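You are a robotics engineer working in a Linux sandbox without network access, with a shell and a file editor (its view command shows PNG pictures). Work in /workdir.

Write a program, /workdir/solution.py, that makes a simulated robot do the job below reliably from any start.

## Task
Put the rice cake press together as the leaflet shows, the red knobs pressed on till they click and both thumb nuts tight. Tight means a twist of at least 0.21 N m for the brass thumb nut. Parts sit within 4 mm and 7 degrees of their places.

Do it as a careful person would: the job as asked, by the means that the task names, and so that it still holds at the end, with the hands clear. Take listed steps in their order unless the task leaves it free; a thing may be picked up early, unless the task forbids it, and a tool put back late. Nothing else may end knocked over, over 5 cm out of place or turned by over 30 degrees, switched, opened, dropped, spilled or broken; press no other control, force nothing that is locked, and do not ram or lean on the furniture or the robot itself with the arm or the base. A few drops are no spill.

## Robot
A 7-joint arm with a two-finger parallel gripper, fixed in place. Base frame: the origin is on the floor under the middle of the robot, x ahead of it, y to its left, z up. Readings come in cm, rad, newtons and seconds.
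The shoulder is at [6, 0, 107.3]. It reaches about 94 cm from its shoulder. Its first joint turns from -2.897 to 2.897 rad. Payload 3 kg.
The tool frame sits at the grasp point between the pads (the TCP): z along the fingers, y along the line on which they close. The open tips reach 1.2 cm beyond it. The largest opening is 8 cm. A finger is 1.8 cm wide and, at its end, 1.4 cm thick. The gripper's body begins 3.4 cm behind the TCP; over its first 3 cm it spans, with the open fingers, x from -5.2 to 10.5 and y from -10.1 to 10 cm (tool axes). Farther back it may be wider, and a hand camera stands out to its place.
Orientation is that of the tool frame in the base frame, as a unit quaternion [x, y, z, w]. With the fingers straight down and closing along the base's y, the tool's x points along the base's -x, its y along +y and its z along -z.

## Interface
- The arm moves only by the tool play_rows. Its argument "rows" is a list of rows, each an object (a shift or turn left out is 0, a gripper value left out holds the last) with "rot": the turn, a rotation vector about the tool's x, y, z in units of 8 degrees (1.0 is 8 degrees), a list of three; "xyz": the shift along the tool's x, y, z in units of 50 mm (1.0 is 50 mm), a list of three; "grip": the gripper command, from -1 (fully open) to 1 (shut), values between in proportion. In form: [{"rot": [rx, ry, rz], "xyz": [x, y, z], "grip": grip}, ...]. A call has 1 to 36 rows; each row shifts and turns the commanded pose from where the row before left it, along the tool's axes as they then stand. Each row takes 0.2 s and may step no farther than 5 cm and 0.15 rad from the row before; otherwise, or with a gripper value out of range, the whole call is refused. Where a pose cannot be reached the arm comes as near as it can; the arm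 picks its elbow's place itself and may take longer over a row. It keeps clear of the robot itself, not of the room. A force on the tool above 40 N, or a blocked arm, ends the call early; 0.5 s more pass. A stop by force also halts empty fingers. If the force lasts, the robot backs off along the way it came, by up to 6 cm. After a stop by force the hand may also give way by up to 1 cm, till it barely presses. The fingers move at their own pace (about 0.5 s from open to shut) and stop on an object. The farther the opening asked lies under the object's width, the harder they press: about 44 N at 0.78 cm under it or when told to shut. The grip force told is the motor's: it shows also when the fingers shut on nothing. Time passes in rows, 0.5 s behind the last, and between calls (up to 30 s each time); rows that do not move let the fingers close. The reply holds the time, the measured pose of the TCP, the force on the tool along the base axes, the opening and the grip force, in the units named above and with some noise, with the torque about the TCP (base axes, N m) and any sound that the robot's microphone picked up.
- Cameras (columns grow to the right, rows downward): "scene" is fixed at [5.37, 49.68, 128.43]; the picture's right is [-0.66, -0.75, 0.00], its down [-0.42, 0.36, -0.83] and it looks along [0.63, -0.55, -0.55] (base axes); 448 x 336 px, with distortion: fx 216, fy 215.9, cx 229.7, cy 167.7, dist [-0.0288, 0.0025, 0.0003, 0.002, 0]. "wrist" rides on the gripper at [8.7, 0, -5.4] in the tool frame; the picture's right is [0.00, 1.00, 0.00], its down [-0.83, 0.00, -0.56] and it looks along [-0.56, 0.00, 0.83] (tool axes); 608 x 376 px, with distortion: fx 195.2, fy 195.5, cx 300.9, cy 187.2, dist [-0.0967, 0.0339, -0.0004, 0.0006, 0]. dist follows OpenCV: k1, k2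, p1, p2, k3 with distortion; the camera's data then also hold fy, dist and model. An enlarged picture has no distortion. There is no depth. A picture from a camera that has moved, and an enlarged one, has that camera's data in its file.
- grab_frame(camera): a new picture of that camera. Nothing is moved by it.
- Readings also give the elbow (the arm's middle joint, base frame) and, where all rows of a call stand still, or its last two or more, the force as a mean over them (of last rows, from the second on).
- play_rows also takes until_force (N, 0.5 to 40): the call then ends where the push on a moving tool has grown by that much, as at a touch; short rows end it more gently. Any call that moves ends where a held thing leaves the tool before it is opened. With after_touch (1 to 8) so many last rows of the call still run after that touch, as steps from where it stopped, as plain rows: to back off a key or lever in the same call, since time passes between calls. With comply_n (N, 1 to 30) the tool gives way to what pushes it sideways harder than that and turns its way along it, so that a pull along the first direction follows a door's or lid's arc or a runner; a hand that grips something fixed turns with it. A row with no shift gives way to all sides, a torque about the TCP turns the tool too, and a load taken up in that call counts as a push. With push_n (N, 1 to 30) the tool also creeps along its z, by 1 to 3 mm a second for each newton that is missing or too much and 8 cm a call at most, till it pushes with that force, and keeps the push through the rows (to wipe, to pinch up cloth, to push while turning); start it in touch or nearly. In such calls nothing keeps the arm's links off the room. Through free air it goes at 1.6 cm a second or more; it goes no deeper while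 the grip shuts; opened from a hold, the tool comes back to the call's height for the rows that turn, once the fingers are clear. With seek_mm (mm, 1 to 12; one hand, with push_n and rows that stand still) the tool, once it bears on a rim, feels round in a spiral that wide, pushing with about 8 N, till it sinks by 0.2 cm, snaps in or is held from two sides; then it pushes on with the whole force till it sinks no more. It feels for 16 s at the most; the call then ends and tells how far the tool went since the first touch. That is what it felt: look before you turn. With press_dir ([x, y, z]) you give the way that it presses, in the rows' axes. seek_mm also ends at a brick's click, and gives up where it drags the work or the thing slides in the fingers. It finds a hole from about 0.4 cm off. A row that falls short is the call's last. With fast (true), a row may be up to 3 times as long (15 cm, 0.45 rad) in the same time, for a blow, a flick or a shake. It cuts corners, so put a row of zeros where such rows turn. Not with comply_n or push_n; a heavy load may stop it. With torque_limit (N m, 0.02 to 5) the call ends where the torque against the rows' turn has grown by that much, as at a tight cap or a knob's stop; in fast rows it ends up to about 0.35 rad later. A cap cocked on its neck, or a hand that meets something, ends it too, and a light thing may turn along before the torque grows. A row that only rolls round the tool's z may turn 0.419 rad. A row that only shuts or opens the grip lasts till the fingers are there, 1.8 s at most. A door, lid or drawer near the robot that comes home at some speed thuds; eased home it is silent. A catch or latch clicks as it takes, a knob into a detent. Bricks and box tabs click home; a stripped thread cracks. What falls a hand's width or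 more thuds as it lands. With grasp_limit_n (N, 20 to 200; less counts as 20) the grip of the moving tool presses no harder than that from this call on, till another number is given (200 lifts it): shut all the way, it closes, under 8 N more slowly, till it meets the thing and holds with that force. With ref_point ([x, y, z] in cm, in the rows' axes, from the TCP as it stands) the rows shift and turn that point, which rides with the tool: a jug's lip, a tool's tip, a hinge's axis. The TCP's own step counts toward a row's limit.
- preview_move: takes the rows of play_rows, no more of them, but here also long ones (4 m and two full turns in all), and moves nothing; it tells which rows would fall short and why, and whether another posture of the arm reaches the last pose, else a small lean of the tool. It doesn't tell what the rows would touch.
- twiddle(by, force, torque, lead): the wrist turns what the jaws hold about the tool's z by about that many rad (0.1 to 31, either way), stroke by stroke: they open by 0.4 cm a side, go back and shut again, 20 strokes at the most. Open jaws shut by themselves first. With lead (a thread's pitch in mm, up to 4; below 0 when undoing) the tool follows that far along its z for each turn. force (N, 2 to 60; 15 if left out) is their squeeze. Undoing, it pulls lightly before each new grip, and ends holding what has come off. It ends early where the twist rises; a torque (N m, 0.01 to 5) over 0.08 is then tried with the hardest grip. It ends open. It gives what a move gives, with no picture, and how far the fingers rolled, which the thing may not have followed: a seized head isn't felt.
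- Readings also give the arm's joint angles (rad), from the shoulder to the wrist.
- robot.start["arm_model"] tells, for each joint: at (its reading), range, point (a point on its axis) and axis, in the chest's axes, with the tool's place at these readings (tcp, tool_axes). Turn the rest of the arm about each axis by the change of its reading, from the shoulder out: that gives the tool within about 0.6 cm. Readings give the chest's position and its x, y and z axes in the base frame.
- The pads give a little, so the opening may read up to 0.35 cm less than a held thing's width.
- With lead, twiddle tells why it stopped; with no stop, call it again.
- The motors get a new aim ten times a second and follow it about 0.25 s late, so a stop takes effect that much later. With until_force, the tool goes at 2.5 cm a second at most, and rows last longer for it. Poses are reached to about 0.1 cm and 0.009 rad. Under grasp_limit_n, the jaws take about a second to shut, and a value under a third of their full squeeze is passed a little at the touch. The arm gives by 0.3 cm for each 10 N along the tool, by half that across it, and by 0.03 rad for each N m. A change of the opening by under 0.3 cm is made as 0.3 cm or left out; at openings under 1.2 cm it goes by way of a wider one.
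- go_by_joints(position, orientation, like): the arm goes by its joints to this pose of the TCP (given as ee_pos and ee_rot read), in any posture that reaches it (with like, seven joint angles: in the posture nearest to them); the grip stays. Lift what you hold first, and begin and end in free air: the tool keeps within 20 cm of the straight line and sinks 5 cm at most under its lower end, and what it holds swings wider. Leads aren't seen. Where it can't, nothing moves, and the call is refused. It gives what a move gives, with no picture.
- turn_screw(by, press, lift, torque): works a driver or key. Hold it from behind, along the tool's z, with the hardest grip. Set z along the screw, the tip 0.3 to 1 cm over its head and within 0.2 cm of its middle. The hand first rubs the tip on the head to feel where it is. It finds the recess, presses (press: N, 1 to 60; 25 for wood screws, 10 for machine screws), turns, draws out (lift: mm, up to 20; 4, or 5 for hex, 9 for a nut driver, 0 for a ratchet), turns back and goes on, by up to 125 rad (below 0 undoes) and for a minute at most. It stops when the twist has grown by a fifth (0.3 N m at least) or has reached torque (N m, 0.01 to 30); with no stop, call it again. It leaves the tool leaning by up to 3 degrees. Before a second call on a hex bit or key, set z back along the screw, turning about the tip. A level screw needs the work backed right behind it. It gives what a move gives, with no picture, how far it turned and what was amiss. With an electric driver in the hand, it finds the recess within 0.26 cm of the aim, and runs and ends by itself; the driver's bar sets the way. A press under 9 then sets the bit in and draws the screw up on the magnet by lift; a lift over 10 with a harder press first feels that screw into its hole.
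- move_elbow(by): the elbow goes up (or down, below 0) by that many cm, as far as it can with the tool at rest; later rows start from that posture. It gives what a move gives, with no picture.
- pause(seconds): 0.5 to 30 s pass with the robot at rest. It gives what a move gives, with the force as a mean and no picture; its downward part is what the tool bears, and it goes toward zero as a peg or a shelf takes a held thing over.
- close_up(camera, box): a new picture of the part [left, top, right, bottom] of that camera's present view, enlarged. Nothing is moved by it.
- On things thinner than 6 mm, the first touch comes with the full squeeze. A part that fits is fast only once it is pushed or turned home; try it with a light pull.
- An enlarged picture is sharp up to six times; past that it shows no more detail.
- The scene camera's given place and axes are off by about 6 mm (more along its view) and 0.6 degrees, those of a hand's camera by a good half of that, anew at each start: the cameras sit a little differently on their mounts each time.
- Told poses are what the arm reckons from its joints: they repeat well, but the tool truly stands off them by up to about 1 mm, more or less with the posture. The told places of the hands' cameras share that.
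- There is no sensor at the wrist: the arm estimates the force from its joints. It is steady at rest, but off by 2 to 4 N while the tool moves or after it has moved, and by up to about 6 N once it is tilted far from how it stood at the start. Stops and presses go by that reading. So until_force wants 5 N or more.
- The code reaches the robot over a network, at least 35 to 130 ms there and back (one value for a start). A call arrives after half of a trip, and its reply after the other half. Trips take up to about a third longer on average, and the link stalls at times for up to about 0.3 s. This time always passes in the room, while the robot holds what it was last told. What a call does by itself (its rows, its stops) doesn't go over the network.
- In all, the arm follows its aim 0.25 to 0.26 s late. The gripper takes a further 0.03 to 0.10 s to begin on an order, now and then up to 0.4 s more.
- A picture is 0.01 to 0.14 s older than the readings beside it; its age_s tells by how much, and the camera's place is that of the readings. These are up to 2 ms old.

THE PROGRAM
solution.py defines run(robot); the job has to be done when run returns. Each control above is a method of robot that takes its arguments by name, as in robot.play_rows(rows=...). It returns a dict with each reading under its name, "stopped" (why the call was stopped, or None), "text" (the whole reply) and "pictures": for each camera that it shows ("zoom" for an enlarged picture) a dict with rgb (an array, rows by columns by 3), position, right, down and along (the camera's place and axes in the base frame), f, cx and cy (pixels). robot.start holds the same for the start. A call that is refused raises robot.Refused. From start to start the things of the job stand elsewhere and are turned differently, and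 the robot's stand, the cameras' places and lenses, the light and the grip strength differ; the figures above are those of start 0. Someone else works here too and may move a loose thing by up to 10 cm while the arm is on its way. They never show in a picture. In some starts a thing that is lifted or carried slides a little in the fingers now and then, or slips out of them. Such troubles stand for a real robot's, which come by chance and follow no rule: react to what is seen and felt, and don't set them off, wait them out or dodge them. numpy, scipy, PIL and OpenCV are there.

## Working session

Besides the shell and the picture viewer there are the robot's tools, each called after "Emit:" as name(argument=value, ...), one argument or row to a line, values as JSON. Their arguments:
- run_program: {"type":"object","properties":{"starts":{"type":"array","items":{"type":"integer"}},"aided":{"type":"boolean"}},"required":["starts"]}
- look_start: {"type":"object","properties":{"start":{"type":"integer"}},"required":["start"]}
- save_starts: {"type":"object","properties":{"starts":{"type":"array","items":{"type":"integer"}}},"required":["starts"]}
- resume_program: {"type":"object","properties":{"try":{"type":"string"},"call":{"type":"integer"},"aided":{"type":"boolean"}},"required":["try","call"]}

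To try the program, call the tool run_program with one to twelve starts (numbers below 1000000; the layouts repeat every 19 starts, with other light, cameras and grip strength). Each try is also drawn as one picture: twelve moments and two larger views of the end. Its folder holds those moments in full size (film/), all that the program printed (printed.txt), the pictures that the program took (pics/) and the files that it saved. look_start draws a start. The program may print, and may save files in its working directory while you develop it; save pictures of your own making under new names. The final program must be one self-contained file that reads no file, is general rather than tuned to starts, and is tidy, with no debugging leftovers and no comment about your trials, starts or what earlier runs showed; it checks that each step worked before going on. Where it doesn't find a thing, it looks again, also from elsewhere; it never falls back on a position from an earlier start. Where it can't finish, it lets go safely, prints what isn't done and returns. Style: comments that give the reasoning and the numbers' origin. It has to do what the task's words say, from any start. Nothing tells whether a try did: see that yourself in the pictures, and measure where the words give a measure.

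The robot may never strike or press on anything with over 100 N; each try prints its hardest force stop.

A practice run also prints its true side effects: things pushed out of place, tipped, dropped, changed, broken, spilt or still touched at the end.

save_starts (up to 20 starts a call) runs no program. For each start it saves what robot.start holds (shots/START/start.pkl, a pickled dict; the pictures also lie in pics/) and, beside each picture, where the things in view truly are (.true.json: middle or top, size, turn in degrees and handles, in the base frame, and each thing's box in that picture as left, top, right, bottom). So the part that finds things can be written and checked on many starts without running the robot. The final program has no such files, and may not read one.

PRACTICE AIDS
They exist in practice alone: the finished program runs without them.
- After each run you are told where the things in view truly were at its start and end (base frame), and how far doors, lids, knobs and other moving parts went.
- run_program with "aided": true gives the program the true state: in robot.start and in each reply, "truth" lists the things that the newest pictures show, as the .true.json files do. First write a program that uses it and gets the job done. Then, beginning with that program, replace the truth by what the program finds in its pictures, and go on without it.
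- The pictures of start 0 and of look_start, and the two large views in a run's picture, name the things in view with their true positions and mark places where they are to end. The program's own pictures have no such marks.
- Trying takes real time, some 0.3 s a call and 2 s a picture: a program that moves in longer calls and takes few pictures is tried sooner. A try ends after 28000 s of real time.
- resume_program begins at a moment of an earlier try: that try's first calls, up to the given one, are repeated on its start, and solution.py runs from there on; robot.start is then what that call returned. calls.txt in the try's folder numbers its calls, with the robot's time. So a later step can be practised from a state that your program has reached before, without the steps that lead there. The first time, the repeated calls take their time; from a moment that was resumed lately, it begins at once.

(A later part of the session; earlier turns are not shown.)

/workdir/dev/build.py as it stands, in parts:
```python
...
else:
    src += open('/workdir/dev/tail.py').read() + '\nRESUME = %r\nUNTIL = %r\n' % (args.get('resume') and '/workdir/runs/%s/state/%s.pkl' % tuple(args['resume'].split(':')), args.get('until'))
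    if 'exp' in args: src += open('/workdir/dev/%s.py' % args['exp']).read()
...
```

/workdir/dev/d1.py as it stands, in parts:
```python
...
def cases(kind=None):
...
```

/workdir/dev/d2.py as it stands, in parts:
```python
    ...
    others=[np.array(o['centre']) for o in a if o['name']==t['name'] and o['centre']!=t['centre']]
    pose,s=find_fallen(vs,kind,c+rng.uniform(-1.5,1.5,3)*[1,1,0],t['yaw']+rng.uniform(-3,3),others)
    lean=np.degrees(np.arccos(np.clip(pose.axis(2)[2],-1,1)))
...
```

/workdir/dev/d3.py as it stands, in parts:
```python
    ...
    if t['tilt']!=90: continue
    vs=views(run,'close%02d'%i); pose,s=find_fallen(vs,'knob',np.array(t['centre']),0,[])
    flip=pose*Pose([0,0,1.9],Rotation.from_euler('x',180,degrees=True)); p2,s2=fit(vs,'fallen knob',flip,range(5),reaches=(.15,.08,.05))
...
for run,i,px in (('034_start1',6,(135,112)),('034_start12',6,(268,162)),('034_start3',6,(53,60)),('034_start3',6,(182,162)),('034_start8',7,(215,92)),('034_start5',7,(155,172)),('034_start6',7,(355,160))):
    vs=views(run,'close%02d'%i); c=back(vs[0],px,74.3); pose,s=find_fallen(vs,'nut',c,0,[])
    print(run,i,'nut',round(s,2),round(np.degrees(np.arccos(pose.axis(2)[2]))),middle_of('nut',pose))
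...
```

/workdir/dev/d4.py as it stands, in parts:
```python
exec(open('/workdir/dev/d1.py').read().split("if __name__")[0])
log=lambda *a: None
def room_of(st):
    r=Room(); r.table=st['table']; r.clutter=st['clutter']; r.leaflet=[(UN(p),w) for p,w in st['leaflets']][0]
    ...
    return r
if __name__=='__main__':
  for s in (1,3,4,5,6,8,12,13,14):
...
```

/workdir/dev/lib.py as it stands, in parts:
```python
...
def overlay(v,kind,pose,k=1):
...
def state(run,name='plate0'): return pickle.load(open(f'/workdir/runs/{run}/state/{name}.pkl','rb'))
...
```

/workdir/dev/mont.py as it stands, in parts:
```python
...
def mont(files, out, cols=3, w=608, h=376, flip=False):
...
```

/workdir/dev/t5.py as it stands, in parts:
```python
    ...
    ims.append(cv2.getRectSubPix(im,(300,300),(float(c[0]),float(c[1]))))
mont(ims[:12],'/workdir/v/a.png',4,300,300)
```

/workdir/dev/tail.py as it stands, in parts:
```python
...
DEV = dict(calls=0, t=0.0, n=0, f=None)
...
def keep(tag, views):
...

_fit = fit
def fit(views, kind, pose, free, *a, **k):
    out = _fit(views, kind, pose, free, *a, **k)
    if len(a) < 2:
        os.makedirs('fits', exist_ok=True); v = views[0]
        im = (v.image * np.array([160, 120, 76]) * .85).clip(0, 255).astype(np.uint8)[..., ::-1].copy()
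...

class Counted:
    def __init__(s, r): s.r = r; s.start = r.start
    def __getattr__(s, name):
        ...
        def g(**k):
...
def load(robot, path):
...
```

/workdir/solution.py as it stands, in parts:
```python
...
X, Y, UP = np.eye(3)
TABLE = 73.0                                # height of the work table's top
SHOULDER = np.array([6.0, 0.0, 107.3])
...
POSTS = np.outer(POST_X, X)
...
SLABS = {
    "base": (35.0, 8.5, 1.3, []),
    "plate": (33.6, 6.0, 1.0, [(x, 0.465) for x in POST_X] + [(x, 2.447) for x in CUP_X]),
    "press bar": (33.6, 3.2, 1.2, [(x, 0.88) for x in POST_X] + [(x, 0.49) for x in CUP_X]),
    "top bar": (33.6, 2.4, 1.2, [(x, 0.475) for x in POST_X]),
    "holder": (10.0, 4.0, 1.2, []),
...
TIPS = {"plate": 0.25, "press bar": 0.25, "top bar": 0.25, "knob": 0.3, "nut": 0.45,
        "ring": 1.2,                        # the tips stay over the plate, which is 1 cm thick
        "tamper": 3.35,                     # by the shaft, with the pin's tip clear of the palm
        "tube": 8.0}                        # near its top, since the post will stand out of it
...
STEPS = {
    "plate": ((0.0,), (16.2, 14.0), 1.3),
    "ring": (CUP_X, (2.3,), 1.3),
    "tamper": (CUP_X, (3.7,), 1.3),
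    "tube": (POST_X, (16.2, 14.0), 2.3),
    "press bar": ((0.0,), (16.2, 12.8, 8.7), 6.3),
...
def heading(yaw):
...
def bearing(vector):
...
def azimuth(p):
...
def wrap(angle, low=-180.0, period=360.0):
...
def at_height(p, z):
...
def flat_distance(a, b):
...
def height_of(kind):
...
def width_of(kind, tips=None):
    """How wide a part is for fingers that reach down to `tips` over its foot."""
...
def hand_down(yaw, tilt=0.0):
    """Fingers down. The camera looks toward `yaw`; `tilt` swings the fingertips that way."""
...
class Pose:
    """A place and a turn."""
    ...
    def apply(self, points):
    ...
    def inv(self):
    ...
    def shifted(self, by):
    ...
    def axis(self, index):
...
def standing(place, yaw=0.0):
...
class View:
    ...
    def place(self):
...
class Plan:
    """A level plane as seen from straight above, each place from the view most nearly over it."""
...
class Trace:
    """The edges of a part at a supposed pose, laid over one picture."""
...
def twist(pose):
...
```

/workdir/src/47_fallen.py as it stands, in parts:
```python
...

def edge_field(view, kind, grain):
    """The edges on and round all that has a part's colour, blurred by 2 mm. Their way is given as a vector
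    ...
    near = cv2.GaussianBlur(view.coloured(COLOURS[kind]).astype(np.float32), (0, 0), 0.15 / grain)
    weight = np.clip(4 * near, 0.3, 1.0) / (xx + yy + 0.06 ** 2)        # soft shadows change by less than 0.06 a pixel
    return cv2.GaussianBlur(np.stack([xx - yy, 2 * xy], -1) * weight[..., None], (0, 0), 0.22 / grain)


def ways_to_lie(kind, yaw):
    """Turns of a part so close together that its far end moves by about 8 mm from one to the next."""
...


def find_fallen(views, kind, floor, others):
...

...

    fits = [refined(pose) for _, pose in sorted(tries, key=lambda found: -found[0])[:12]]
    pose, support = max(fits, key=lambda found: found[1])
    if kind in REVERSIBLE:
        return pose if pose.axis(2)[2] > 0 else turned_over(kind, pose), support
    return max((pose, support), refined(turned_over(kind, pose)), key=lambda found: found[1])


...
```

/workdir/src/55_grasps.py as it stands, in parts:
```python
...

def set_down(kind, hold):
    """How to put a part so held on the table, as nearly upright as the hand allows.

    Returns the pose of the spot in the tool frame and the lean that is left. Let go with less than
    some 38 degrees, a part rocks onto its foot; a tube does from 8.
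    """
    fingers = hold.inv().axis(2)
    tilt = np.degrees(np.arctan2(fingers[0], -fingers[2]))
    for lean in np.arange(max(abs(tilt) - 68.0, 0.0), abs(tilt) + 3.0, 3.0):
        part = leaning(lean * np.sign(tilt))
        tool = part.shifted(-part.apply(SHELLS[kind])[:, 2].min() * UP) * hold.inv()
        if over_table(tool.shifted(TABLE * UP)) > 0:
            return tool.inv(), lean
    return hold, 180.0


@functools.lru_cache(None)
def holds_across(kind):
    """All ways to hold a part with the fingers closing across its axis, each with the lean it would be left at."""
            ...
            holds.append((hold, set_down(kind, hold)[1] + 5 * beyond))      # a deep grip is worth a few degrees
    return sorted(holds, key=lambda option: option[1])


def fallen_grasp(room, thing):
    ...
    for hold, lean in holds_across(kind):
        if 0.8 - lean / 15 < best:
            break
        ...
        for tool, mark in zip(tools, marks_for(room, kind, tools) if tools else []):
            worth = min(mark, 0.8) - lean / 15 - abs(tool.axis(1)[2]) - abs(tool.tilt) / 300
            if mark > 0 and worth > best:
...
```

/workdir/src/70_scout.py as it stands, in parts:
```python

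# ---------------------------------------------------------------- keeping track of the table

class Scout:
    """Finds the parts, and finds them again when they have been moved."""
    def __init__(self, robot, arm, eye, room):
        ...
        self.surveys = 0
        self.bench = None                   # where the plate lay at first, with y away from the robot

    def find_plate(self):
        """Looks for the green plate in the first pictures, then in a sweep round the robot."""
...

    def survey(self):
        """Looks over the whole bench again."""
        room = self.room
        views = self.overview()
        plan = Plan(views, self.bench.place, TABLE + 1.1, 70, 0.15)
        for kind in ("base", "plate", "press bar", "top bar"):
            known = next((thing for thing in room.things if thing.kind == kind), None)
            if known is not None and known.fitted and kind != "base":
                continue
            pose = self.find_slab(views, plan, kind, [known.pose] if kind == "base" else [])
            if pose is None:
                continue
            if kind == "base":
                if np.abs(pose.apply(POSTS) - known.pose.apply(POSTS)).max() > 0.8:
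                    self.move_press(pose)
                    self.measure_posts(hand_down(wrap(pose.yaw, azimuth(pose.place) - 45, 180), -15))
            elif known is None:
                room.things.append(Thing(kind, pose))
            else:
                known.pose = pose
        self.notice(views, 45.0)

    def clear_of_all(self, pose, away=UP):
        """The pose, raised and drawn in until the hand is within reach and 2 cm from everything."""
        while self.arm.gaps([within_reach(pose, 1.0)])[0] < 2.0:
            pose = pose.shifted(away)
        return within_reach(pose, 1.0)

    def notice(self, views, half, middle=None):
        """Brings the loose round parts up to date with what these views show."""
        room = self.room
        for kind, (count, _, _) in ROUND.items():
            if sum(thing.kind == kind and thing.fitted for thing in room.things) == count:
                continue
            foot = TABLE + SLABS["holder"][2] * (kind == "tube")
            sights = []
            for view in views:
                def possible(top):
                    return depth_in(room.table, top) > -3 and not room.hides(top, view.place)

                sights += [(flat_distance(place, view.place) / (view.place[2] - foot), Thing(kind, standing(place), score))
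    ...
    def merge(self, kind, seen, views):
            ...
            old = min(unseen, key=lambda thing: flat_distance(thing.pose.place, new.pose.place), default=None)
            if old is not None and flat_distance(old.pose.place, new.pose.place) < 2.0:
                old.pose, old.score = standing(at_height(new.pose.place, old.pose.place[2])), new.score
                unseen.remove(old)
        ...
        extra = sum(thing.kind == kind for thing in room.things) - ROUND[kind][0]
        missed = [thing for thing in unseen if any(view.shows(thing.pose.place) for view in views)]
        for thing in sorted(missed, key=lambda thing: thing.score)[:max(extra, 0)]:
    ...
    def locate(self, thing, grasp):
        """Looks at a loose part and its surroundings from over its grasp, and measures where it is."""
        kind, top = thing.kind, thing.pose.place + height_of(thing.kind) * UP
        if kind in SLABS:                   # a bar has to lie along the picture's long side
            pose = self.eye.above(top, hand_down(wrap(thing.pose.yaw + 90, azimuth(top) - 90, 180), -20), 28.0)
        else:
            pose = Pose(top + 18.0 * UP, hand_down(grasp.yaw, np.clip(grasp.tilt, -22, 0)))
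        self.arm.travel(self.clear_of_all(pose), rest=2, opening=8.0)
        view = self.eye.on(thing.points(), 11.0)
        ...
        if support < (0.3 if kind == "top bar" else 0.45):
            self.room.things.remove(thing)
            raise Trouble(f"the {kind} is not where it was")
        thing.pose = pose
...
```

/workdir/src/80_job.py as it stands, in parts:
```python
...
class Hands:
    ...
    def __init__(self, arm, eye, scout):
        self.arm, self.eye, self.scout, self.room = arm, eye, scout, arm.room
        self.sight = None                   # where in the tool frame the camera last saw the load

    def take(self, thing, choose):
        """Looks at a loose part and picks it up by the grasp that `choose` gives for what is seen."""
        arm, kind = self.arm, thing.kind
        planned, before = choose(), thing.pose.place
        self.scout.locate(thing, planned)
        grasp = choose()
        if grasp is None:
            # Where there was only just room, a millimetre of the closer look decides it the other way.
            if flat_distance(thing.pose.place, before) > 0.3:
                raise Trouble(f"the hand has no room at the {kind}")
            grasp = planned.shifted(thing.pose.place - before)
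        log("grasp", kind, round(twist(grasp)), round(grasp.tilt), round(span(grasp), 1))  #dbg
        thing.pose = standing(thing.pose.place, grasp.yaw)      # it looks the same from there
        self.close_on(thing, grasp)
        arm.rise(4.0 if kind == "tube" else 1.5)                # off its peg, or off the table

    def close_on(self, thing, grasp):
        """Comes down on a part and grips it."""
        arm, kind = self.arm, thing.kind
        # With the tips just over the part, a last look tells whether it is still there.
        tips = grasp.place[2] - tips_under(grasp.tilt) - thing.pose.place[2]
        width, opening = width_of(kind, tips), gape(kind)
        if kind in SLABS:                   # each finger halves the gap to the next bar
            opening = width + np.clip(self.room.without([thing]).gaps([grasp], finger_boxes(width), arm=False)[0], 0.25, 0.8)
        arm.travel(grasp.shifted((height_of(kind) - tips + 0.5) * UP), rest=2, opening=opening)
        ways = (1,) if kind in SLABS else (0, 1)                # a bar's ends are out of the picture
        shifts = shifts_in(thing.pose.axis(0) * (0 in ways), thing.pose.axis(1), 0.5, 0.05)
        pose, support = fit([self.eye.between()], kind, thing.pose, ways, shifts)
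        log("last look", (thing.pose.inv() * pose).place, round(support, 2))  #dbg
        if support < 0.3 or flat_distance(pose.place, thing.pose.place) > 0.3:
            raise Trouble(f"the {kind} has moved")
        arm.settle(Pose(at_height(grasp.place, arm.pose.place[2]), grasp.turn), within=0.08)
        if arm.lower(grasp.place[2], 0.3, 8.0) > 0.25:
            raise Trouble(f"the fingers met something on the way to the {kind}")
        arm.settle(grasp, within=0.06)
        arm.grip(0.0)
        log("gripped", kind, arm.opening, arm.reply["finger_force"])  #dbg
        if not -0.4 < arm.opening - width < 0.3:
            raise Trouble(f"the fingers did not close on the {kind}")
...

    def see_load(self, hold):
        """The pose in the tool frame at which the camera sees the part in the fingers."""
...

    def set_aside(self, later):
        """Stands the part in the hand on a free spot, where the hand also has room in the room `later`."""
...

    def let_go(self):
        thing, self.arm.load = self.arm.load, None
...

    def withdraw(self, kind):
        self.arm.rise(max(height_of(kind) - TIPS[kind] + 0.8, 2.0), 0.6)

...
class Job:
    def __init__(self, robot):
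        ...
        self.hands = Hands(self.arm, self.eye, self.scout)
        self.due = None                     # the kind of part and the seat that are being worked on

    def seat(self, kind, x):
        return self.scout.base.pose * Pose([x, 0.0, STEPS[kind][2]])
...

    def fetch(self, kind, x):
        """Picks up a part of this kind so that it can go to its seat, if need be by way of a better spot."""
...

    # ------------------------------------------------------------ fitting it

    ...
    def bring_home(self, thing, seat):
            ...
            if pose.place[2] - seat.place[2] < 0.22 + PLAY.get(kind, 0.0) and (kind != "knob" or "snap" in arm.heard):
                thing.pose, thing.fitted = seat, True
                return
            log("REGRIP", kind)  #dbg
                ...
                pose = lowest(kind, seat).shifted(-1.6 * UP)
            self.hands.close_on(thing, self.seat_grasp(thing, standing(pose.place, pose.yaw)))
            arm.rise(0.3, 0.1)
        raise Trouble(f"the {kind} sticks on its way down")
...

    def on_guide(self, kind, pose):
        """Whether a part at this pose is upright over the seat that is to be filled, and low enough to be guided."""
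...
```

```bash
cd /workdir; cat > dev/sub.py <<'E'
def sub(p, a, b, n=1):
    s=open('/workdir/src/'+p).read(); assert s.count(a)>=1, (p,a); assert n!=1 or s.count(a)==1,(p,a,s.count(a)); open('/workdir/src/'+p,'w').write(s.replace(a,b))
def between(p, a, b, new):
    s=open('/workdir/src/'+p).read(); i=s.index(a); j=s.index(b,i) if b else len(s); open('/workdir/src/'+p,'w').write(s[:i]+new+s[j:])
E
python3 - <<'E'
exec(open('/workdir/dev/sub.py').read())
sub('70_scout.py','''        self.bench = None                   # where the plate lay at first, with y away from the robot
''','''        self.bench = None                   # where the plate lay at first, with y away from the robot
        self.lost = {}                      # for each kind of part, the place where one was last seen or held
''')
between('70_scout.py','    def survey(self):','    def clear_of_all','''    def survey(self):
        """Looks over the whole bench again, and closely at each part that is not seen where it was."""
        room = self.room
        views = self.overview()
        plan = Plan(views, self.bench.place, TABLE + 1.1, 70, 0.15)
        pose = self.find_slab(views, plan, "base", [self.base.pose])
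        if pose is not None and np.abs(pose.apply(POSTS) - self.base.pose.apply(POSTS)).max() > 0.8:
            self.move_press(pose)
            self.measure_posts(hand_down(wrap(pose.yaw, azimuth(pose.place) - 45, 180), -15))
        room.things = [thing for thing in room.things if not thing.fallen]      # they are sought anew
        before = {thing: thing.pose.place for kind in STEPS for thing in room.loose(kind)}
        for thing in before:
            thing.score = 0.0
        for kind in ("plate", "press bar", "top bar"):
            for thing in room.loose(kind):
                pose = self.find_slab(views, plan, kind, [thing.pose])
                if pose is not None:
                    thing.pose, thing.score = pose, 1.0
        self.notice(views, 45.0)
        for thing in [thing for kind in STEPS for thing in room.loose(kind)]:
            if thing not in before or thing.score == 0 or flat_distance(thing.pose.place, before[thing]) > 1.0:
                self.inspect(thing)
        for kind in STEPS:
            self.hunt(kind, views)

    def hunt(self, kind, views):
        """Looks for the missing parts of a kind at the likeliest places, last where one was lost."""
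        room, lost = self.room, self.lost.get(kind)

        def missing():
            return sum(thing.kind == kind for thing in room.things) < len(STEPS[kind][0])

        if missing():
            places = suspects(room, views, kind)
            places.sort(key=lambda found: (0 if lost is None else flat_distance(found[0].place, lost.place) / 100) - found[1])
            log("suspects", kind, [(p.place[:2].round(), round(p.yaw), round(s, 2)) for p, s in places])  #dbg
            for pose in [pose for pose, _ in places[:5]] + [lost] * (lost is not None):
                if missing():
                    room.things.append(Thing(kind, standing(at_height(pose.place, TABLE), pose.yaw)))
                    self.inspect(room.things[-1])
            if lost is not None and missing():
                self.lost[kind] = lost

    def look_round(self, place, margin):
        """Enlarged pictures of a place from four sides, some 30 degrees from the upright."""
        views, yaw = [], azimuth(place) + 90
        for out, left in ((-1, -1), (1, -1), (1, 1), (-1, 1)):
            eye = place + 9.0 * (out * heading(yaw - 90) + left * heading(yaw))
            pose = self.eye.above(eye, hand_down(yaw, -20 - 10 * left), 17.0 + margin / 2)
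            self.arm.travel(self.clear_of_all(pose), rest=2, opening=8.0)
            views.append(self.eye.on(place, margin))
        return views

    def inspect(self, thing):
        """Measures a loose part however it lies. Returns whether it is there; if not, it is struck off."""
        room, kind = self.room, thing.kind
        middle = middle_of(kind, thing.pose)
        views = self.look_round(middle, 20.0 if kind in SLABS else 4.0 + height_of(kind) / 2)
        keep("inspect " + kind, views)  #dbg
        others = [other for other in room.things if other.kind == kind and other is not thing]
        press = cKDTree(np.vstack([other.points() for other in room.things if other.fitted])[:, :2])
        on_press = press.query(thing.points()[:, :2])[0].min() < 2.0
        for level in (0.0, 4.0, 8.0, 12.0)[:4 if on_press else 1]:
            floor = standing(at_height(middle, TABLE + level), bearing(thing.pose.axis(0)))
            pose, support = find_fallen(views, kind, floor, others)
            log("inspect", kind, middle.round(1), level, "->", middle_of(kind, pose), "lean", round(np.degrees(np.arccos(pose.axis(2)[2]))), round(support, 2))  #dbg
            if support > 0.5:
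                break
        else:
            self.lose(thing)
            return False
        thing.pose, thing.score = pose, support
        foot = TABLE + SLABS["holder"][2] * (kind == "tube" and pose.place[2] > TABLE + 0.6)
        thing.fallen = pose.axis(2)[2] < 0.98 or thing.points()[:, 2].max() > foot + height_of(kind) + 0.45
        if not thing.fallen:
            thing.pose = standing(at_height(middle_of(kind, pose), foot), bearing(pose.axis(0)))
        return True

    def lose(self, thing):
        self.room.things.remove(thing)
        self.lost[thing.kind] = thing.pose

''')
sub('70_scout.py','''            if old is not None and flat_distance(old.pose.place, new.pose.place) < 2.0:
''','''            if any(thing.fallen and flat_distance(middle_of(kind, thing.pose), new.pose.place) < 4.0 for thing in unseen):
                continue
            if old is not None and flat_distance(old.pose.place, new.pose.place) < 2.0:
''')
sub('70_scout.py','''missed = [thing for thing in unseen if any(''','''missed = [thing for thing in unseen if not thing.fallen and any(''')
sub('70_scout.py','''        kind, top = thing.kind, thing.pose.place + height_of(thing.kind) * UP
        if kind in SLABS: ''','''        kind, top = thing.kind, thing.pose.place + height_of(thing.kind) * UP
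        if thing.fallen:
            if not self.inspect(thing):
                raise Trouble(f"the {kind} is not where it was")
            return
        if kind in SLABS: ''')
sub('70_scout.py','''            self.room.things.remove(thing)
            raise Trouble(f"the {kind} is not where it was")''','''            self.lose(thing)
            raise Trouble(f"the {kind} is not where it was")''')

# ---- hands
sub('80_job.py','''        thing.pose = standing(thing.pose.place, grasp.yaw)      # it looks the same from there
''','')
between('80_job.py','''        arm, kind = self.arm, thing.kind
        # With the tips just over''','    def see_load','''        arm, kind = self.arm, thing.kind
        # A part looks the same when turned about its axis, so its frame is made to match the hand's.
        if kind in REVERSIBLE and grasp.axis(2) @ thing.pose.axis(2) > 0.01:
            thing.pose = turned_over(kind, thing.pose)
        thing.pose = spun(thing.pose, grasp.axis(1))
        tips = grasp.place[2] - tips_under(grasp.tilt)
        width, opening = width_of(kind, None if thing.fallen else tips - thing.pose.place[2]), gape(kind)
        if kind in SLABS:                   # each finger halves the gap to the next bar
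            opening = width + np.clip(self.room.without([thing]).gaps([grasp], finger_boxes(width), arm=False)[0], 0.25, 0.8)
        # With the tips just over the part, a last look tells whether it is still there.
        up = UP - grasp.axis(1)[2] * grasp.axis(1)
        near = thing.points()[np.linalg.norm(thing.points() - grasp.place, axis=1) < 6.0]
        over = grasp.shifted((near[:, 2].max() - tips + 0.5) / up[2] * up)
        arm.travel(over, rest=2, opening=opening)
        ways = (1,) if kind in SLABS or thing.fallen else (0, 1)        # a bar's ends are out of the picture
        shifts = shifts_in(thing.pose.axis(0) * (0 in ways), thing.pose.axis(1), 0.5, 0.05)
        pose, support = fit([self.eye.between()], "fallen " * thing.fallen + kind, thing.pose, ways, shifts)
        log("last look", (thing.pose.inv() * pose).place, round(support, 2))  #dbg
        if support < 0.3 or flat_distance(pose.place, thing.pose.place) > 0.3:
            raise Trouble(f"the {kind} has moved")
        arm.settle(over, within=0.08)
        if arm.lower(grasp.place[2], 0.3, 8.0, up) > 0.25:
            raise Trouble(f"the fingers met something on the way to the {kind}")
        arm.settle(grasp, within=0.06)
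        arm.grip(0.0)
        log("gripped", kind, arm.opening, arm.reply["finger_force"])  #dbg
        if not -0.4 < arm.opening - width < 0.3:
            raise Trouble(f"the fingers did not close on the {kind}")
        # The pads have centred the part and turned it parallel to themselves.
        hold = arm.pose.inv() * thing.pose
        arm.load, arm.width = thing, width
        arm.hold = Pose(hold.place * [1, 0, 1], Rotation.from_rotvec(hold.turn.as_rotvec() * Y))
        if not thing.fallen:
            self.sight = self.see_load(arm.hold)

''')
between('80_job.py','    def set_aside','    def let_go','''    def free_spots(self, later):
        """Places for the part in the hand, the nearer and more open the sooner."""
        thing, bench = self.arm.load, self.scout.bench
        room, kind = self.room.without([thing]), thing.kind
        others = cKDTree(np.vstack([room.points(), later.points()])[:, :2])
        spots = []
        for x, y, yaw in itertools.product(range(-51, 52, 3), range(-21, 28, 3), (0, 45, 90, 135) if kind in SLABS else (0,)):
            spot = bench * standing([x, y, 0.0], yaw)
            outline = spot.apply(SHELLS[kind][::5] * [1, 1, 0])
            free = min(others.query(outline[:, :2])[0].min(), room.leaflet_gap(outline).min() - 3.0)
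            if free > (1.8 if kind in SLABS else 3.3) and 40 < flat_distance(spot.place, SHOULDER) < 78 and \\
                    min(depth_in(room.table, point) for point in outline) > (1.5 if kind in SLABS else 4.5):
                spots.append((flat_distance(spot.place, self.arm.pose.place) - 6 * min(free, 10.0), spot))
        return [spot for _, spot in sorted(spots, key=lambda spot: spot[0])]

    def set_aside(self, later):
        """Stands the part in the hand on a free spot, where the hand also has room in the room `later`."""
        arm, thing = self.arm, self.arm.load
        room, kind = self.room.without([thing]), thing.kind
        if not thing.fallen:
            self.check_hold()
        hold, lean = set_down(kind, arm.hold) if thing.fallen else (arm.hold, 0.0)
        for spot in self.free_spots(later):
            tool, mark = best_pose(room, kind, spot, hold, twist(arm.pose))
            if mark > 0 and all(best_pose(r, kind, spot, hold_for(kind, 0))[1] > (kind not in SLABS) for r in (room, later)):
                break
        else:
            raise Trouble("there is no free spot on the table")
        if thing.fallen:                    # the hand is carried upright, and tilted only over the spot
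            arm.travel(self.scout.clear_of_all(Pose(tool.place, hand_down(tool.yaw))))
        arm.travel(tool.shifted(1.0 * UP), rest=1)
        left = arm.lower(tool.place[2] - (0.6 if thing.fallen else 0.1))
        log("aside", kind, spot.place, round(left, 2), "tilt", round(tool.tilt), round(arm.pose.tilt), "lean", round(lean), "q", np.array(arm.reply["joint angles"]))  #dbg
        self.let_go()
        thing.pose = standing(spot.place, tool.yaw)
        arm.rise(max(height_of(kind) - TIPS[kind] + 0.8, 2.0), 0.6)
        if thing.fallen and not self.scout.inspect(thing):
            raise Trouble(f"the {kind} has rolled away")

    def drag(self, thing):
        """Draws a part that cannot be gripped toward the open, with shut fingertips on its top."""
        arm = self.arm
        drags = list(itertools.islice(drags_for(self.room, thing), 3))
        if not drags:
            raise Trouble(f"the hand cannot get at the {thing.kind}")
        tool, shift = drags[self.drags % len(drags)]            # each time another way
        self.drags += 1
        arm.travel(tool.shifted(1.0 * UP), rest=1, opening=0.0)
        left = arm.lower(tool.place[2] - 0.8, 0.1, 6.0)
        stopped = arm.follow(line(arm.pose, arm.pose.shifted(shift), 0.3), until_force=15.0)
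        log("DRAG", thing.kind, shift, round(left, 2), stopped)  #dbg
        arm.rise(3.0)
        thing.pose = thing.pose.shifted(shift / 2)
        if not self.scout.inspect(thing):
            raise Trouble(f"the {thing.kind} has rolled away")

''')
between('80_job.py','''
    def withdraw''','''

# ------------------------------------------------------''','')
sub('80_job.py','''where in the tool frame the camera last saw the load
''','''where in the tool frame the camera last saw the load
        self.drags = 0
''')
# ---- job
sub('80_job.py','''        self.due = None                     # the kind of part and the seat that are being worked on
''','''        self.due = None                     # the kind of part and the seat that are being worked on
        self.begun = None                   # the part that is on its guide there, but not yet home
''')
between('80_job.py','    def fetch(self','''    # ------------------------------------------------------------ fitting it''','''    def clear(self, things):
        """Gets one of these parts to a better spot, or else what is in its way; failing that, drags one."""
        movable = itertools.chain((thing for thing in things if (thing.kind in ROUND or thing.fallen)
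                                   and any_grasp(self.room, thing) is not None), filter(None, map(self.in_the_way, things)))
        thing = next(movable, None)
        log("CLEAR", things[0].kind, thing and thing.kind, thing and thing.pose.place)  #dbg
        if thing is None:
            self.hands.drag(things[self.hands.drags % len(things)])
        else:
            self.move_aside(thing)

    def tidy(self):
        """Stands up the fallen parts. One that is hemmed in can wait until it is due, unless it is on the press."""
        press = cKDTree(np.vstack([thing.points() for thing in self.room.things if thing.fitted])[:, :2])
        for _ in range(6):
            fallen = [thing for thing in self.room.things if thing.fallen and not thing.fitted and
                      (press.query(thing.points()[:, :2])[0].min() < 1.0 or any_grasp(self.room, thing) is not None)]
            if not fallen:
                return
            self.clear(fallen)

    def fetch(self, kind, x):
        """Picks up a part of this kind so that it can go to its seat, if need be by way of a better spot."""
        room, seat = self.room, self.seat(kind, x)
        for _ in range(5):
            things = sorted(room.loose(kind), key=lambda thing: flat_distance(thing.pose.place, SHOULDER))
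            if not things:
                raise Trouble(f"no {kind} is to be seen")
            for thing in things:
                if grasp_for_seat(room, thing, seat) is not None:
                    return self.hands.take(thing, lambda: grasp_for_seat(room, thing, seat, twist(self.arm.pose)))
            self.clear(things)
        raise Trouble(f"the hand cannot get at any {kind}")

''')
sub('80_job.py','''                self.room.things.remove(thing)
                raise Trouble(f"the {kind} is not seen on its seat")''','''                self.begun = None
                self.scout.lose(thing)
                raise Trouble(f"the {kind} is not seen on its seat")''')
sub('80_job.py','''                thing.pose, thing.fitted = seat, True
''','''                thing.pose, self.begun = seat, None
''')
sub('80_job.py','''self.seat_grasp(thing, standing(pose.place, pose.yaw)))
''','''self.seat_grasp(thing, standing(pose.place, pose.yaw)))
''')
between('80_job.py','    def on_guide',None,'''    def begin(self, thing):
        """Takes up a part as begun if it is upright over the seat that is due, and low enough to be guided."""
        kind, x = self.due
        if (thing.kind == kind and flat_distance(thing.pose.place, self.seat(kind, x).place) < 0.8
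                and thing.pose.axis(2)[2] > 0.95 and thing.pose.place[2] < TABLE + STEPS[kind][1][0] - 0.1):
            self.begun, thing.fitted, thing.fallen = thing, True, False
        return thing is self.begun

    def free_hand(self):
        """Gets the hand out and empty."""
        arm, thing = self.arm, self.arm.load
        if thing is None:
            arm.grip(min(arm.opening + 1.0, 8.0))
        else:
            thing.pose = arm.pose * arm.hold
            if self.begin(thing):           # pulling it back up could jam it
                self.hands.let_go()
            elif not arm.holding():
                self.scout.lose(thing)
                arm.load = None
        arm.back_out()
        if arm.load is not None:
            self.hands.set_aside(self.room_for(thing.kind))

    def insist(self, action):
        """Does something; after each trouble anew, with an empty hand and a new look over the table."""
        for attempt in range(8):
            try:
                if attempt:
                    self.free_hand()
                    if self.scout.explored:
                        self.scout.survey()
                return action()
            except (Trouble, self.robot.Refused) as trouble:
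                print(f"{trouble}; trying again")
                log("TROUBLE", trouble, self.arm.pose.place, self.arm.opening)  #dbg
                last = trouble
        raise Trouble(last)

    def fit_part(self, kind, x):
        """Gets a part of this kind onto the seat at `x` along the base."""
        seat = self.seat(kind, x)
        if self.begun is None and not any(map(self.begin, self.room.loose(kind))):
            self.tidy()
            self.fetch_early()
            self.fetch(kind, x)
            seat, self.arm.heard = self.aim(kind, x), ""
            if not self.thread(seat, STEPS[kind][1][0]):
                raise Trouble(f"the {kind} did not go on")
            self.begun, self.arm.load.fitted = self.arm.load, True
        thing = self.begun
        self.bring_home(thing, seat)
        return thing

    def step(self, kind, x):
        self.due = kind, x
        thing = self.insist(lambda: self.fit_part(kind, x))
        if kind == "nut":
            self.insist(lambda: self.screw(thing))
        self.arm.back_out(max(height_of(kind) - TIPS[kind] + 0.8, 2.0))
''')
s=open('/workdir/dev/tail.py').read()
s=s.replace("def __init__(s, r): s.r = r; s.start = r.start","def __init__(s, r): s.r = r; s.start = r.start; s.Refused = r.Refused")
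s=s.replace("    if len(a) < 2:\n","    if len(a) < 2 and 'reaches' not in k:\n")
s=s.replace("_fit = fit\n","""_find_fallen = find_fallen
def find_fallen(views, kind, floor, others):
    out = _find_fallen(views, kind, floor, others); ims = []; os.makedirs('fits', exist_ok=True)
    for v in views:
        im = (v.image * np.array([160, 120, 76]) * .85).clip(0, 255).astype(np.uint8)[..., ::-1].copy()
        for p in Trace(v, 'fallen ' + kind, out[0]).pixels: cv2.circle(im, (int(round(p[0])), int(round(p[1]))), 1, (255, 0, 255), -1)
        ims.append(cv2.resize(im, (400, 248), interpolation=cv2.INTER_AREA))
    cv2.imwrite('fits/%04d_inspect_%s_%d.jpg' % (DEV['calls'], kind.replace(' ', ''), floor.place[2] - TABLE), np.hstack(ims))
    return out

_fit = fit
""")
open('/workdir/dev/tail.py','w').write(s)
E
python3 dev/build.py; python3 -m pyflakes solution.py 2>/dev/null | head; cat > dev/d5.py <<'E'
exec(open('/workdir/dev/d4.py').read().split("if __name__")[0])
for kind in STEPS:
    t0=time.time(); h=holds_across(kind); print(kind,len(h),'%.1fs'%(time.time()-t0))
for kind in ('tamper','tube','knob','ring','top bar'):
  for run,i,t in cases(kind)[:9]:
    if t['tilt']==0 and t['foot_top_z'][0]<73.2: continue
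    vs=views(run,'close%02d'%i); c=np.array(t['centre']); room=room_of(state(run,'dropped'))
    pose,s=find_fallen(vs,kind,standing(at_height(c,TABLE),t['yaw']),[])
    room.things=[x for x in room.things if not (x.kind==kind and flat_distance(x.pose.place,c)<2)]
    th=Thing(kind,pose); th.fallen=True; room.things.append(th); t0=time.time(); g=fallen_grasp(room,th); dt=time.time()-t0
    if g is None:
        d=list(itertools.islice(drags_for(room,th),3)); print(kind,run[9:],i,t['tilt'],'no grasp; drags',len(d),'%.1f %.1f'%(dt,time.time()-t0)); continue
    if kind in REVERSIBLE and g.axis(2)@pose.axis(2)>.01: pose=turned_over(kind,pose)
    hold=g.inv()*spun(pose,g.axis(1)); h,lean=set_down(kind,hold)
    print(kind,run[9:],i,t['tilt'],'s %.2f'%s,'tilt',round(g.tilt),'side %.2f'%g.axis(1)[2],'twist',round(twist(g)),'-> tilt',round(h.inv().tilt),'lean',round(lean),hold.place,'%.1fs'%dt,flush=True)
E
timeout 570 python3 dev/d5.py
```

```text
Traceback (most recent call last):
  File "/workdir/dev/d5.py", line 1, in <module>
    exec(open('/workdir/dev/d4.py').read().split("if __name__")[0])
    ~~~~^^^^^^^^^^^^^^^^^^^^^^^^^^^^^^^^^^^^^^^^^^^^^^^^^^^^^^^^^^^
  File "<string>", line 1
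    exec(open('/workdir/dev/d1.py').read().split("
                                                 ^
SyntaxError: unterminated string literal (detected at line 1)
```

```bash
cd /workdir; python3 - <<'E'
d1=open('dev/d1.py').read().split("if __name__")[0]
d4=open('dev/d4.py').read(); d4=d4[d4.index('def room_of'):d4.index("if __name__=='__main__'")]
open('dev/dl.py','w').write(d1+d4+'log=lambda *a: None\n')
s=open('dev/d5.py').read().split('\n',1)[1]; open('dev/d5.py','w').write("exec(open('/workdir/dev/dl.py').read())\n"+s)
E
timeout 570 python3 dev/d5.py
```

```text
plate 4 0.0s
ring 148 0.2s
tamper 155 0.1s
tube 148 0.1s
press bar 4 0.0s
knob 288 0.4s
top bar 4 0.0s
nut 288 0.4s
tamper 1 1 90 s 0.53 tilt 15 side 0.00 twist 15 -> tilt -68 lean 7 [-3.767  0.     1.609] 0.1s
tamper 1 5 107 s 0.83 tilt 27 side 0.00 twist 103 -> tilt -68 lean 12 [-3.841  0.     1.527] 0.1s
tamper 12 2 95 s 0.86 tilt 5 side 0.00 twist -83 -> tilt -68 lean 22 [-3.9   0.    0.85] 0.1s
tube 1 6 92 s 0.40 tilt 9 side -0.00 twist -50 -> tilt 26 lean 64 [1.7  0.   0.85] 0.6s
tube 1 7 88 s 0.92 tilt 18 side 0.00 twist -9 -> tilt -68 lean 2 [-8.269  0.     3.86 ] 0.2s
tube 12 6 90 s 0.90 tilt -15 side -0.00 twist 112 -> tilt 65 lean 10 [8.5   0.    3.128] 0.1s
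tube 12 7 90 s 0.90 tilt -25 side -0.26 twist -55 -> tilt 65 lean 0 [7.976 0.    4.569] 0.2s
tube 13 8 90 s 0.51 tilt -19 side 0.00 twist 67 -> tilt 65 lean 0 [7.976 0.    4.569] 0.1s
tube 14 6 90 no grasp; drags 3 0.1 0.7
tube 14 7 83 s 0.93 tilt 8 side 0.26 twist -53 -> tilt -68 lean 7 [-8.5    0.     3.128] 0.2s
tube 3 6 90 s 0.37 tilt -19 side 0.00 twist 103 -> tilt 65 lean 15 [8.666 0.    2.128] 0.3s
tube 3 7 90 s 0.83 tilt 10 side 0.00 twist -71 -> tilt -68 lean 12 [-8.666  0.     2.378] 0.1s
knob 1 9 90 s 0.90 tilt 15 side 0.00 twist 14 -> tilt -44 lean 31 [-0.918  0.     0.846] 0.0s
knob 12 9 0 s 0.99 tilt 0 side -0.00 twist 36 -> tilt 0 lean 0 [0.   0.   1.55] 0.2s
knob 14 9 90 s 0.86 tilt 10 side -0.00 twist 42 -> tilt -44 lean 36 [-0.936  0.     0.765] 0.0s
knob 3 8 0 s 1.00 tilt 0 side -0.00 twist 20 -> tilt 0 lean 0 [-0.   -0.    1.55] 0.1s
knob 4 9 90 no grasp; drags 1 0.6 2.6
ring 1 2 90 s 0.85 tilt 0 side 0.00 twist -56 -> tilt 0 lean 0 [0.  0.  1.5] 0.0s
ring 12 3 90 s 0.67 tilt 16 side 0.00 twist -10 -> tilt -50 lean 25 [-1.159 -0.     0.911] 0.1s
ring 13 4 15 s 0.72 tilt 5 side 0.00 twist -23 -> tilt -10 lean 0 [-0.208  0.     1.482] 0.1s
ring 13 6 0 no grasp; drags 0 0.7 2.0
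ring 14 3 180 s 0.74 tilt 1 side 0.00 twist 20 -> tilt 0 lean 0 [0.  0.  1.5] 0.0s
top bar 1 0 4 s 0.84 tilt -4 side 0.01 twist 71 -> tilt -3 lean 3 [-0.   0.   0.6] 0.0s
top bar 12 0 98 no grasp; drags 3 0.0 0.6
top bar 13 1 5 s 0.92 tilt 5 side -0.05 twist 76 -> tilt -3 lean 3 [0.  0.  0.6] 0.0s
top bar 4 1 1 s 0.89 tilt 1 side -0.00 twist 73 -> tilt 0 lean 0 [-0.   -0.    1.45] 0.0s
top bar 6 0 180 no grasp; drags 3 0.0 0.3
```

```bash
cd /workdir; python3 - <<'E'
exec(open('/workdir/dev/sub.py').read())
between('55_grasps.py','def set_down','@functools','''def set_down(kind, hold):
    """How to put a part so held on the table: the pose of the spot in the tool frame, and the part's lean.

    Let go at up to 38 degrees, a part rocks onto its foot, and a tube at up to 8. If the hand cannot
    tilt far enough for that, the part is laid on its side, to be gripped anew.
    """
    fingers = hold.inv().axis(2)
    tilt = np.degrees(np.arctan2(fingers[0], -fingers[2]))
    upright, lying = range(0, 4 if kind == "tube" else 31, 3), range(107 if kind == "tamper" else 90, 120, 3)
    for lean in (0,) if kind in SLABS else (*upright, *lying):
        part = leaning(np.copysign(lean, tilt))
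        tool = part.shifted(-part.apply(SHELLS[kind])[:, 2].min() * UP) * hold.inv()
        if abs(abs(tilt) - lean) < 68 and over_table(tool.shifted(TABLE * UP)) > 0:
            return tool.inv(), lean
    return hold, np.inf


''')
sub('55_grasps.py','''    return sorted(holds, key=lambda option: option[1])''','''    return sorted((option for option in holds if option[1] < np.inf), key=lambda option: option[1])''')
sub('55_grasps.py','''        if 0.8 - lean / 15 < best:''','''        if 0.6 - lean / 20 < best:''')
sub('55_grasps.py','''min(mark, 0.8) - lean / 15 - abs(tool.axis(1)[2])''','''min(mark, 0.6) - lean / 20 - abs(tool.axis(1)[2])''')
sub('47_fallen.py','''    fits = [refined(pose) for _, pose in sorted(tries, key=lambda found: -found[0])[:12]]
    pose, support = max(fits, key=lambda found: found[1])
''','''    fits = [refined(pose) for _, pose in sorted(tries, key=lambda found: -found[0])[:12]]
    for _ in range(2):                      # a glint may have been taken for an edge; so the fit is also begun beside it
        pose, support = max(fits, key=lambda found: found[1])
        fits += [refined(pose.shifted(by)) for by in 0.5 * np.vstack([np.eye(3), -np.eye(3)])]
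    pose, support = max(fits, key=lambda found: found[1])
''')
s=open('/workdir/dev/d2.py').read()
s=s.replace("find_fallen(vs,kind,c+rng.uniform(-1.5,1.5,3)*[1,1,0],t['yaw']+rng.uniform(-3,3),others)","find_fallen(vs,kind,standing(at_height(c+rng.uniform(-1.5,1.5,3),TABLE),t['yaw']+rng.uniform(-3,3)),[Thing(kind,standing(o-height_of(kind)/2*UP)) for o in others])")
open('/workdir/dev/d2.py','w').write(s)
s=open('/workdir/dev/d3.py').read()
s=s.replace("find_fallen(vs,'knob',np.array(t['centre']),0,[])","find_fallen(vs,'knob',standing(at_height(t['centre'],TABLE)),[])").replace("find_fallen(vs,'nut',c,0,[])","find_fallen(vs,'nut',standing(at_height(c,TABLE)),[])")
open('/workdir/dev/d3.py','w').write(s)
E
cat > dev/e3.py <<'E'

# sabotage: let the first part of each kind fall during its carry
_travel = Arm.travel
SAB = dict(done=set(), rng=None, kinds=KINDS.split(',') if KINDS else None)
def travel(self, goal, rest=0, opening=None):
    if SAB['rng'] is None: SAB['rng'] = np.random.default_rng(int(abs(self.pose.place[0] * 1000 + self.pose.place[1] * 100)))
    rng = SAB['rng']; th = self.load
    if th is not None and not th.fallen and not th.fitted and th.kind not in SAB['done'] and (SAB['kinds'] is None or th.kind.replace(' ', '') in SAB['kinds']):
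        SAB['done'].add(th.kind)
        way = self.route(goal, self.opening); n = int(rng.integers(3, 12)); n = min(n, len(way) - 1)
        poses = [self.pose] + way[:n + 1]
        steps = [a.inv() * b for a, b in zip(poses, poses[1:])]
        rows = [{"xyz": (s.place / 5).tolist(), "rot": (s.turn.as_rotvec(degrees=True) / 8).tolist()} for s in steps]
        rows[max(n - 1, 0)]['grip'] = float(max(1 - (self.opening + 1.6) / 4, -1))
        self.read(self.robot.play_rows(rows=rows)); log('SABOTAGE', th.kind, self.pose.place)
        self.grip(0.0); self.check(None)
    return _travel(self, goal, rest, opening)
Arm.travel = travel
E
sed -i "s/UNTIL = %r\\\\n' % (\(.*\), args.get('until'))/UNTIL = %r\\\\nKINDS = %r\\\\n' % (\1, args.get('until'), args.get('kinds'))/" dev/build.py; cat dev/build.py | tail -4
export OMP_NUM_THREADS=1; (timeout 570 python3 dev/d2.py tube > /tmp/a.txt 2>&1 &  timeout 550 python3 dev/d3.py > /tmp/b.txt 2>&1; wait); cat /tmp/a.txt /tmp/b.txt
```

```text
else:
    src += open('/workdir/dev/tail.py').read() + '\nRESUME = %r\nUNTIL = %r\nKINDS = %r\n' % (args.get('resume') and '/workdir/runs/%s/state/%s.pkl' % tuple(args['resume'].split(':')), args.get('until'), args.get('kinds'))
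    if 'exp' in args: src += open('/workdir/dev/%s.py' % args['exp']).read()
open('/workdir/solution.py', 'w').write(src); compile(src, 'solution.py', 'exec')
tube 1 6 tilt 92 88 err [-0.06  0.04  0.01] s 0.59 14s 
tube 1 7 tilt 88 88 err [ 0.14  0.1  -0.07] s 0.92 10s 
tube 12 6 tilt 90 90 err [0.08 0.03 0.05] s 0.90 10s 
tube 12 7 tilt 90 90 err [0.17 0.03 0.02] s 0.90 9s 
tube 13 8 tilt 90 90 err [ 0.01 -0.09  0.13] s 0.91 7s 
tube 14 6 tilt 90 90 err [-0.04 -0.04 -0.05] s 0.91 8s 
tube 14 7 tilt 83 83 err [ 0.03  0.01 -0.01] s 0.93 7s 
tube 3 6 tilt 90 67 err [1.16 2.93 1.21] s 0.39 7s BAD
tube 3 7 tilt 90 90 err [ 0.04 -0.1   0.08] s 0.83 6s 
tube 4 7 tilt 90 89 err [ 0.02 -0.05 -0.02] s 0.68 7s 
tube 4 8 tilt 99 81 err [ 0.02 -0.01 -0.05] s 0.87 7s 
tube 5 7 tilt 90 90 err [ 0.04 -0.03 -0.  ] s 0.87 8s 
tube 5 8 tilt 98 81 err [ 0.03  0.04 -0.13] s 0.82 6s 
tube 6 6 tilt 99 81 err [0.06 0.06 0.04] s 0.93 6s 
tube 6 7 tilt 90 90 err [-0.02 -0.01  0.09] s 0.83 7s 
tube 8 6 tilt 90 90 err [-0.   -0.02 -0.  ] s 0.83 6s 
tube 8 7 tilt 90 90 err [ 0.08  0.06 -0.04] s 0.85 6s 
034_start1 9 0.9 flipped 0.54
034_start14 9 0.87 flipped 0.6
034_start4 9 0.71 flipped 0.59
034_start4 10 0.81 flipped 0.67
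034_start5 9 0.66 flipped 0.47
034_start8 8 0.76 flipped 0.54
034_start1 6 nut 0.66 141 [33.877 51.295 75.789]
034_start12 6 nut 0.47 27 [68.184 30.2   74.796]
034_start3 6 nut 0.64 178 [66.962 28.241 73.81 ]
034_start3 6 nut 0.59 22 [58.662 29.838 74.054]
034_start8 7 nut 0.45 73 [40.739 65.271 75.27 ]
034_start5 7 nut 0.68 4 [ 68.714 -32.792  73.693]
034_start6 7 nut 0.6 3 [29.673 56.41  73.758]
```

```bash
cd /workdir; cat > dev/d6.py <<'E'
exec(open('/workdir/dev/dl.py').read())
def back(v,px,z):
    d=v.camera.turn.apply(np.append((np.array(px)*608/400-v.centre)/v.focal,1)); return v.place+d*(z-v.place[2])/d[2]
src=open('/workdir/src/47_fallen.py').read()
ims=[]
for floor in (0.0,):
  exec(src.replace('0.3, 1.0) /','%r, 1.0) /'%floor))
  for run,i,px in (('034_start12',6,(268,162)),('034_start8',7,(215,92)),('034_start1',6,(135,112))):
    vs=views(run,'close%02d'%i); c=back(vs[0],px,74.3); pose,s=find_fallen(vs,'nut',standing(at_height(c,TABLE)),[])
    print(floor,run,i,'nut',round(s,2),round(np.degrees(np.arccos(pose.axis(2)[2]))),middle_of('nut',pose),c)
    for v in vs:
        f=edge_field(v,'nut',v.grain(c)); p=v.project(c).astype(int)+200; r=75
        for im in (overlay(v,'fallen nut',pose),cv2.cvtColor((np.linalg.norm(f,axis=2)*400).clip(0,255).astype(np.uint8),8)):
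            ims.append(cv2.copyMakeBorder(im,200,200,200,200,0)[p[1]-r:p[1]+r,p[0]-r:p[0]+r])
mont(ims,'/workdir/v/a.png',6,250,250)
E
python3 dev/d6.py
```

```text
0.0 034_start12 6 nut 0.47 27 [68.184 30.2   74.796] [68.457 30.494 74.3  ]
0.0 034_start8 7 nut 0.7 91 [40.992 64.781 74.341] [40.913 64.963 74.3  ]
0.0 034_start1 6 nut 0.66 141 [33.877 51.295 75.789] [33.808 51.673 74.3  ]
```

View /workdir/v/a.png

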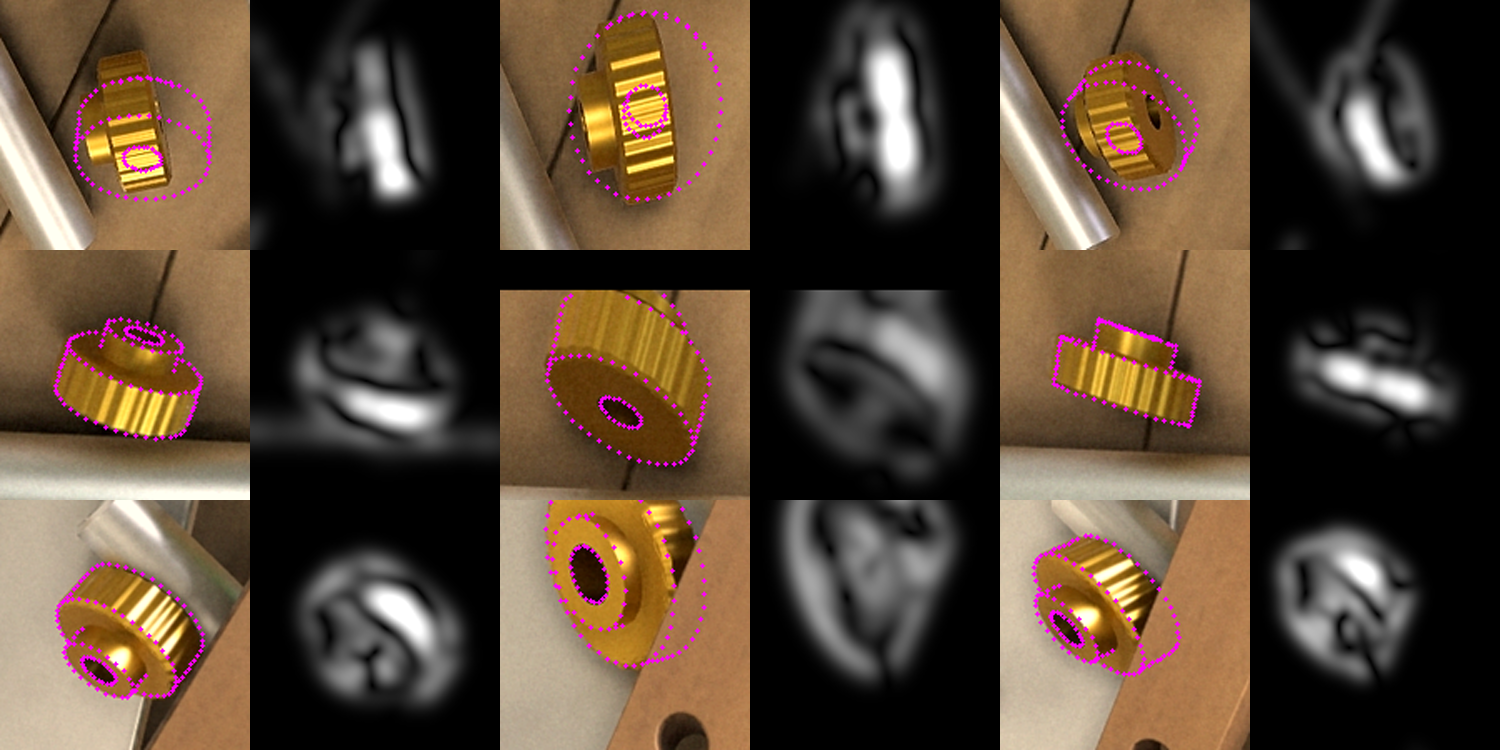

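```bash
cd /workdir; python3 - <<'E'
exec(open('/workdir/dev/sub.py').read())
between('47_fallen.py','def edge_field','def ways_to_lie','''def edge_ways(image):
    """The edges in a picture, as vectors at twice their angle, so that light-to-dark and dark-to-light add up."""
    image = cv2.GaussianBlur(image, (0, 0), 0.8)
    dx, dy = (np.atleast_3d(cv2.Sobel(image, cv2.CV_32F, *order, scale=1 / 8)) for order in ((1, 0), (0, 1)))
    xx, yy, xy = ((a * b).sum(2, keepdims=True) for a, b in ((dx, dx), (dy, dy), (dx, dy)))
    return np.dstack([xx - yy, 2 * xy]) / (xx + yy + 0.06 ** 2)         # soft shadows change by less than 0.06 a pixel


def edge_field(view, kind, grain):
    """The edges on and round all that has a part's colour, blurred by 2 mm."""
    colour = cv2.GaussianBlur(view.coloured(COLOURS[kind]).astype(np.float32), (0, 0), 0.08 / grain)
    near = np.clip(4 * cv2.GaussianBlur(colour, (0, 0), 0.13 / grain), 0.2, 1.0)[..., None]
    ways = edge_ways(view.image) * near
    if kind == "nut":                       # its knurls would drown its outline
        ways = 0.2 * ways + edge_ways(colour)
    return cv2.GaussianBlur(ways, (0, 0), 0.22 / grain)


''')
E
python3 dev/d3.py | tail -7; python3 dev/build.py exp=e3
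```

```text
034_start1 6 nut 0.66 141 [33.877 51.295 75.789]
034_start12 6 nut 0.71 90 [68.604 30.359 74.446]
034_start3 6 nut 0.64 178 [66.962 28.241 73.81 ]
034_start3 6 nut 0.6 23 [58.58  29.815 74.041]
034_start8 7 nut 0.7 91 [40.992 64.781 74.341]
034_start5 7 nut 0.68 4 [ 68.714 -32.792  73.693]
034_start6 7 nut 0.6 3 [29.673 56.41  73.758]
```

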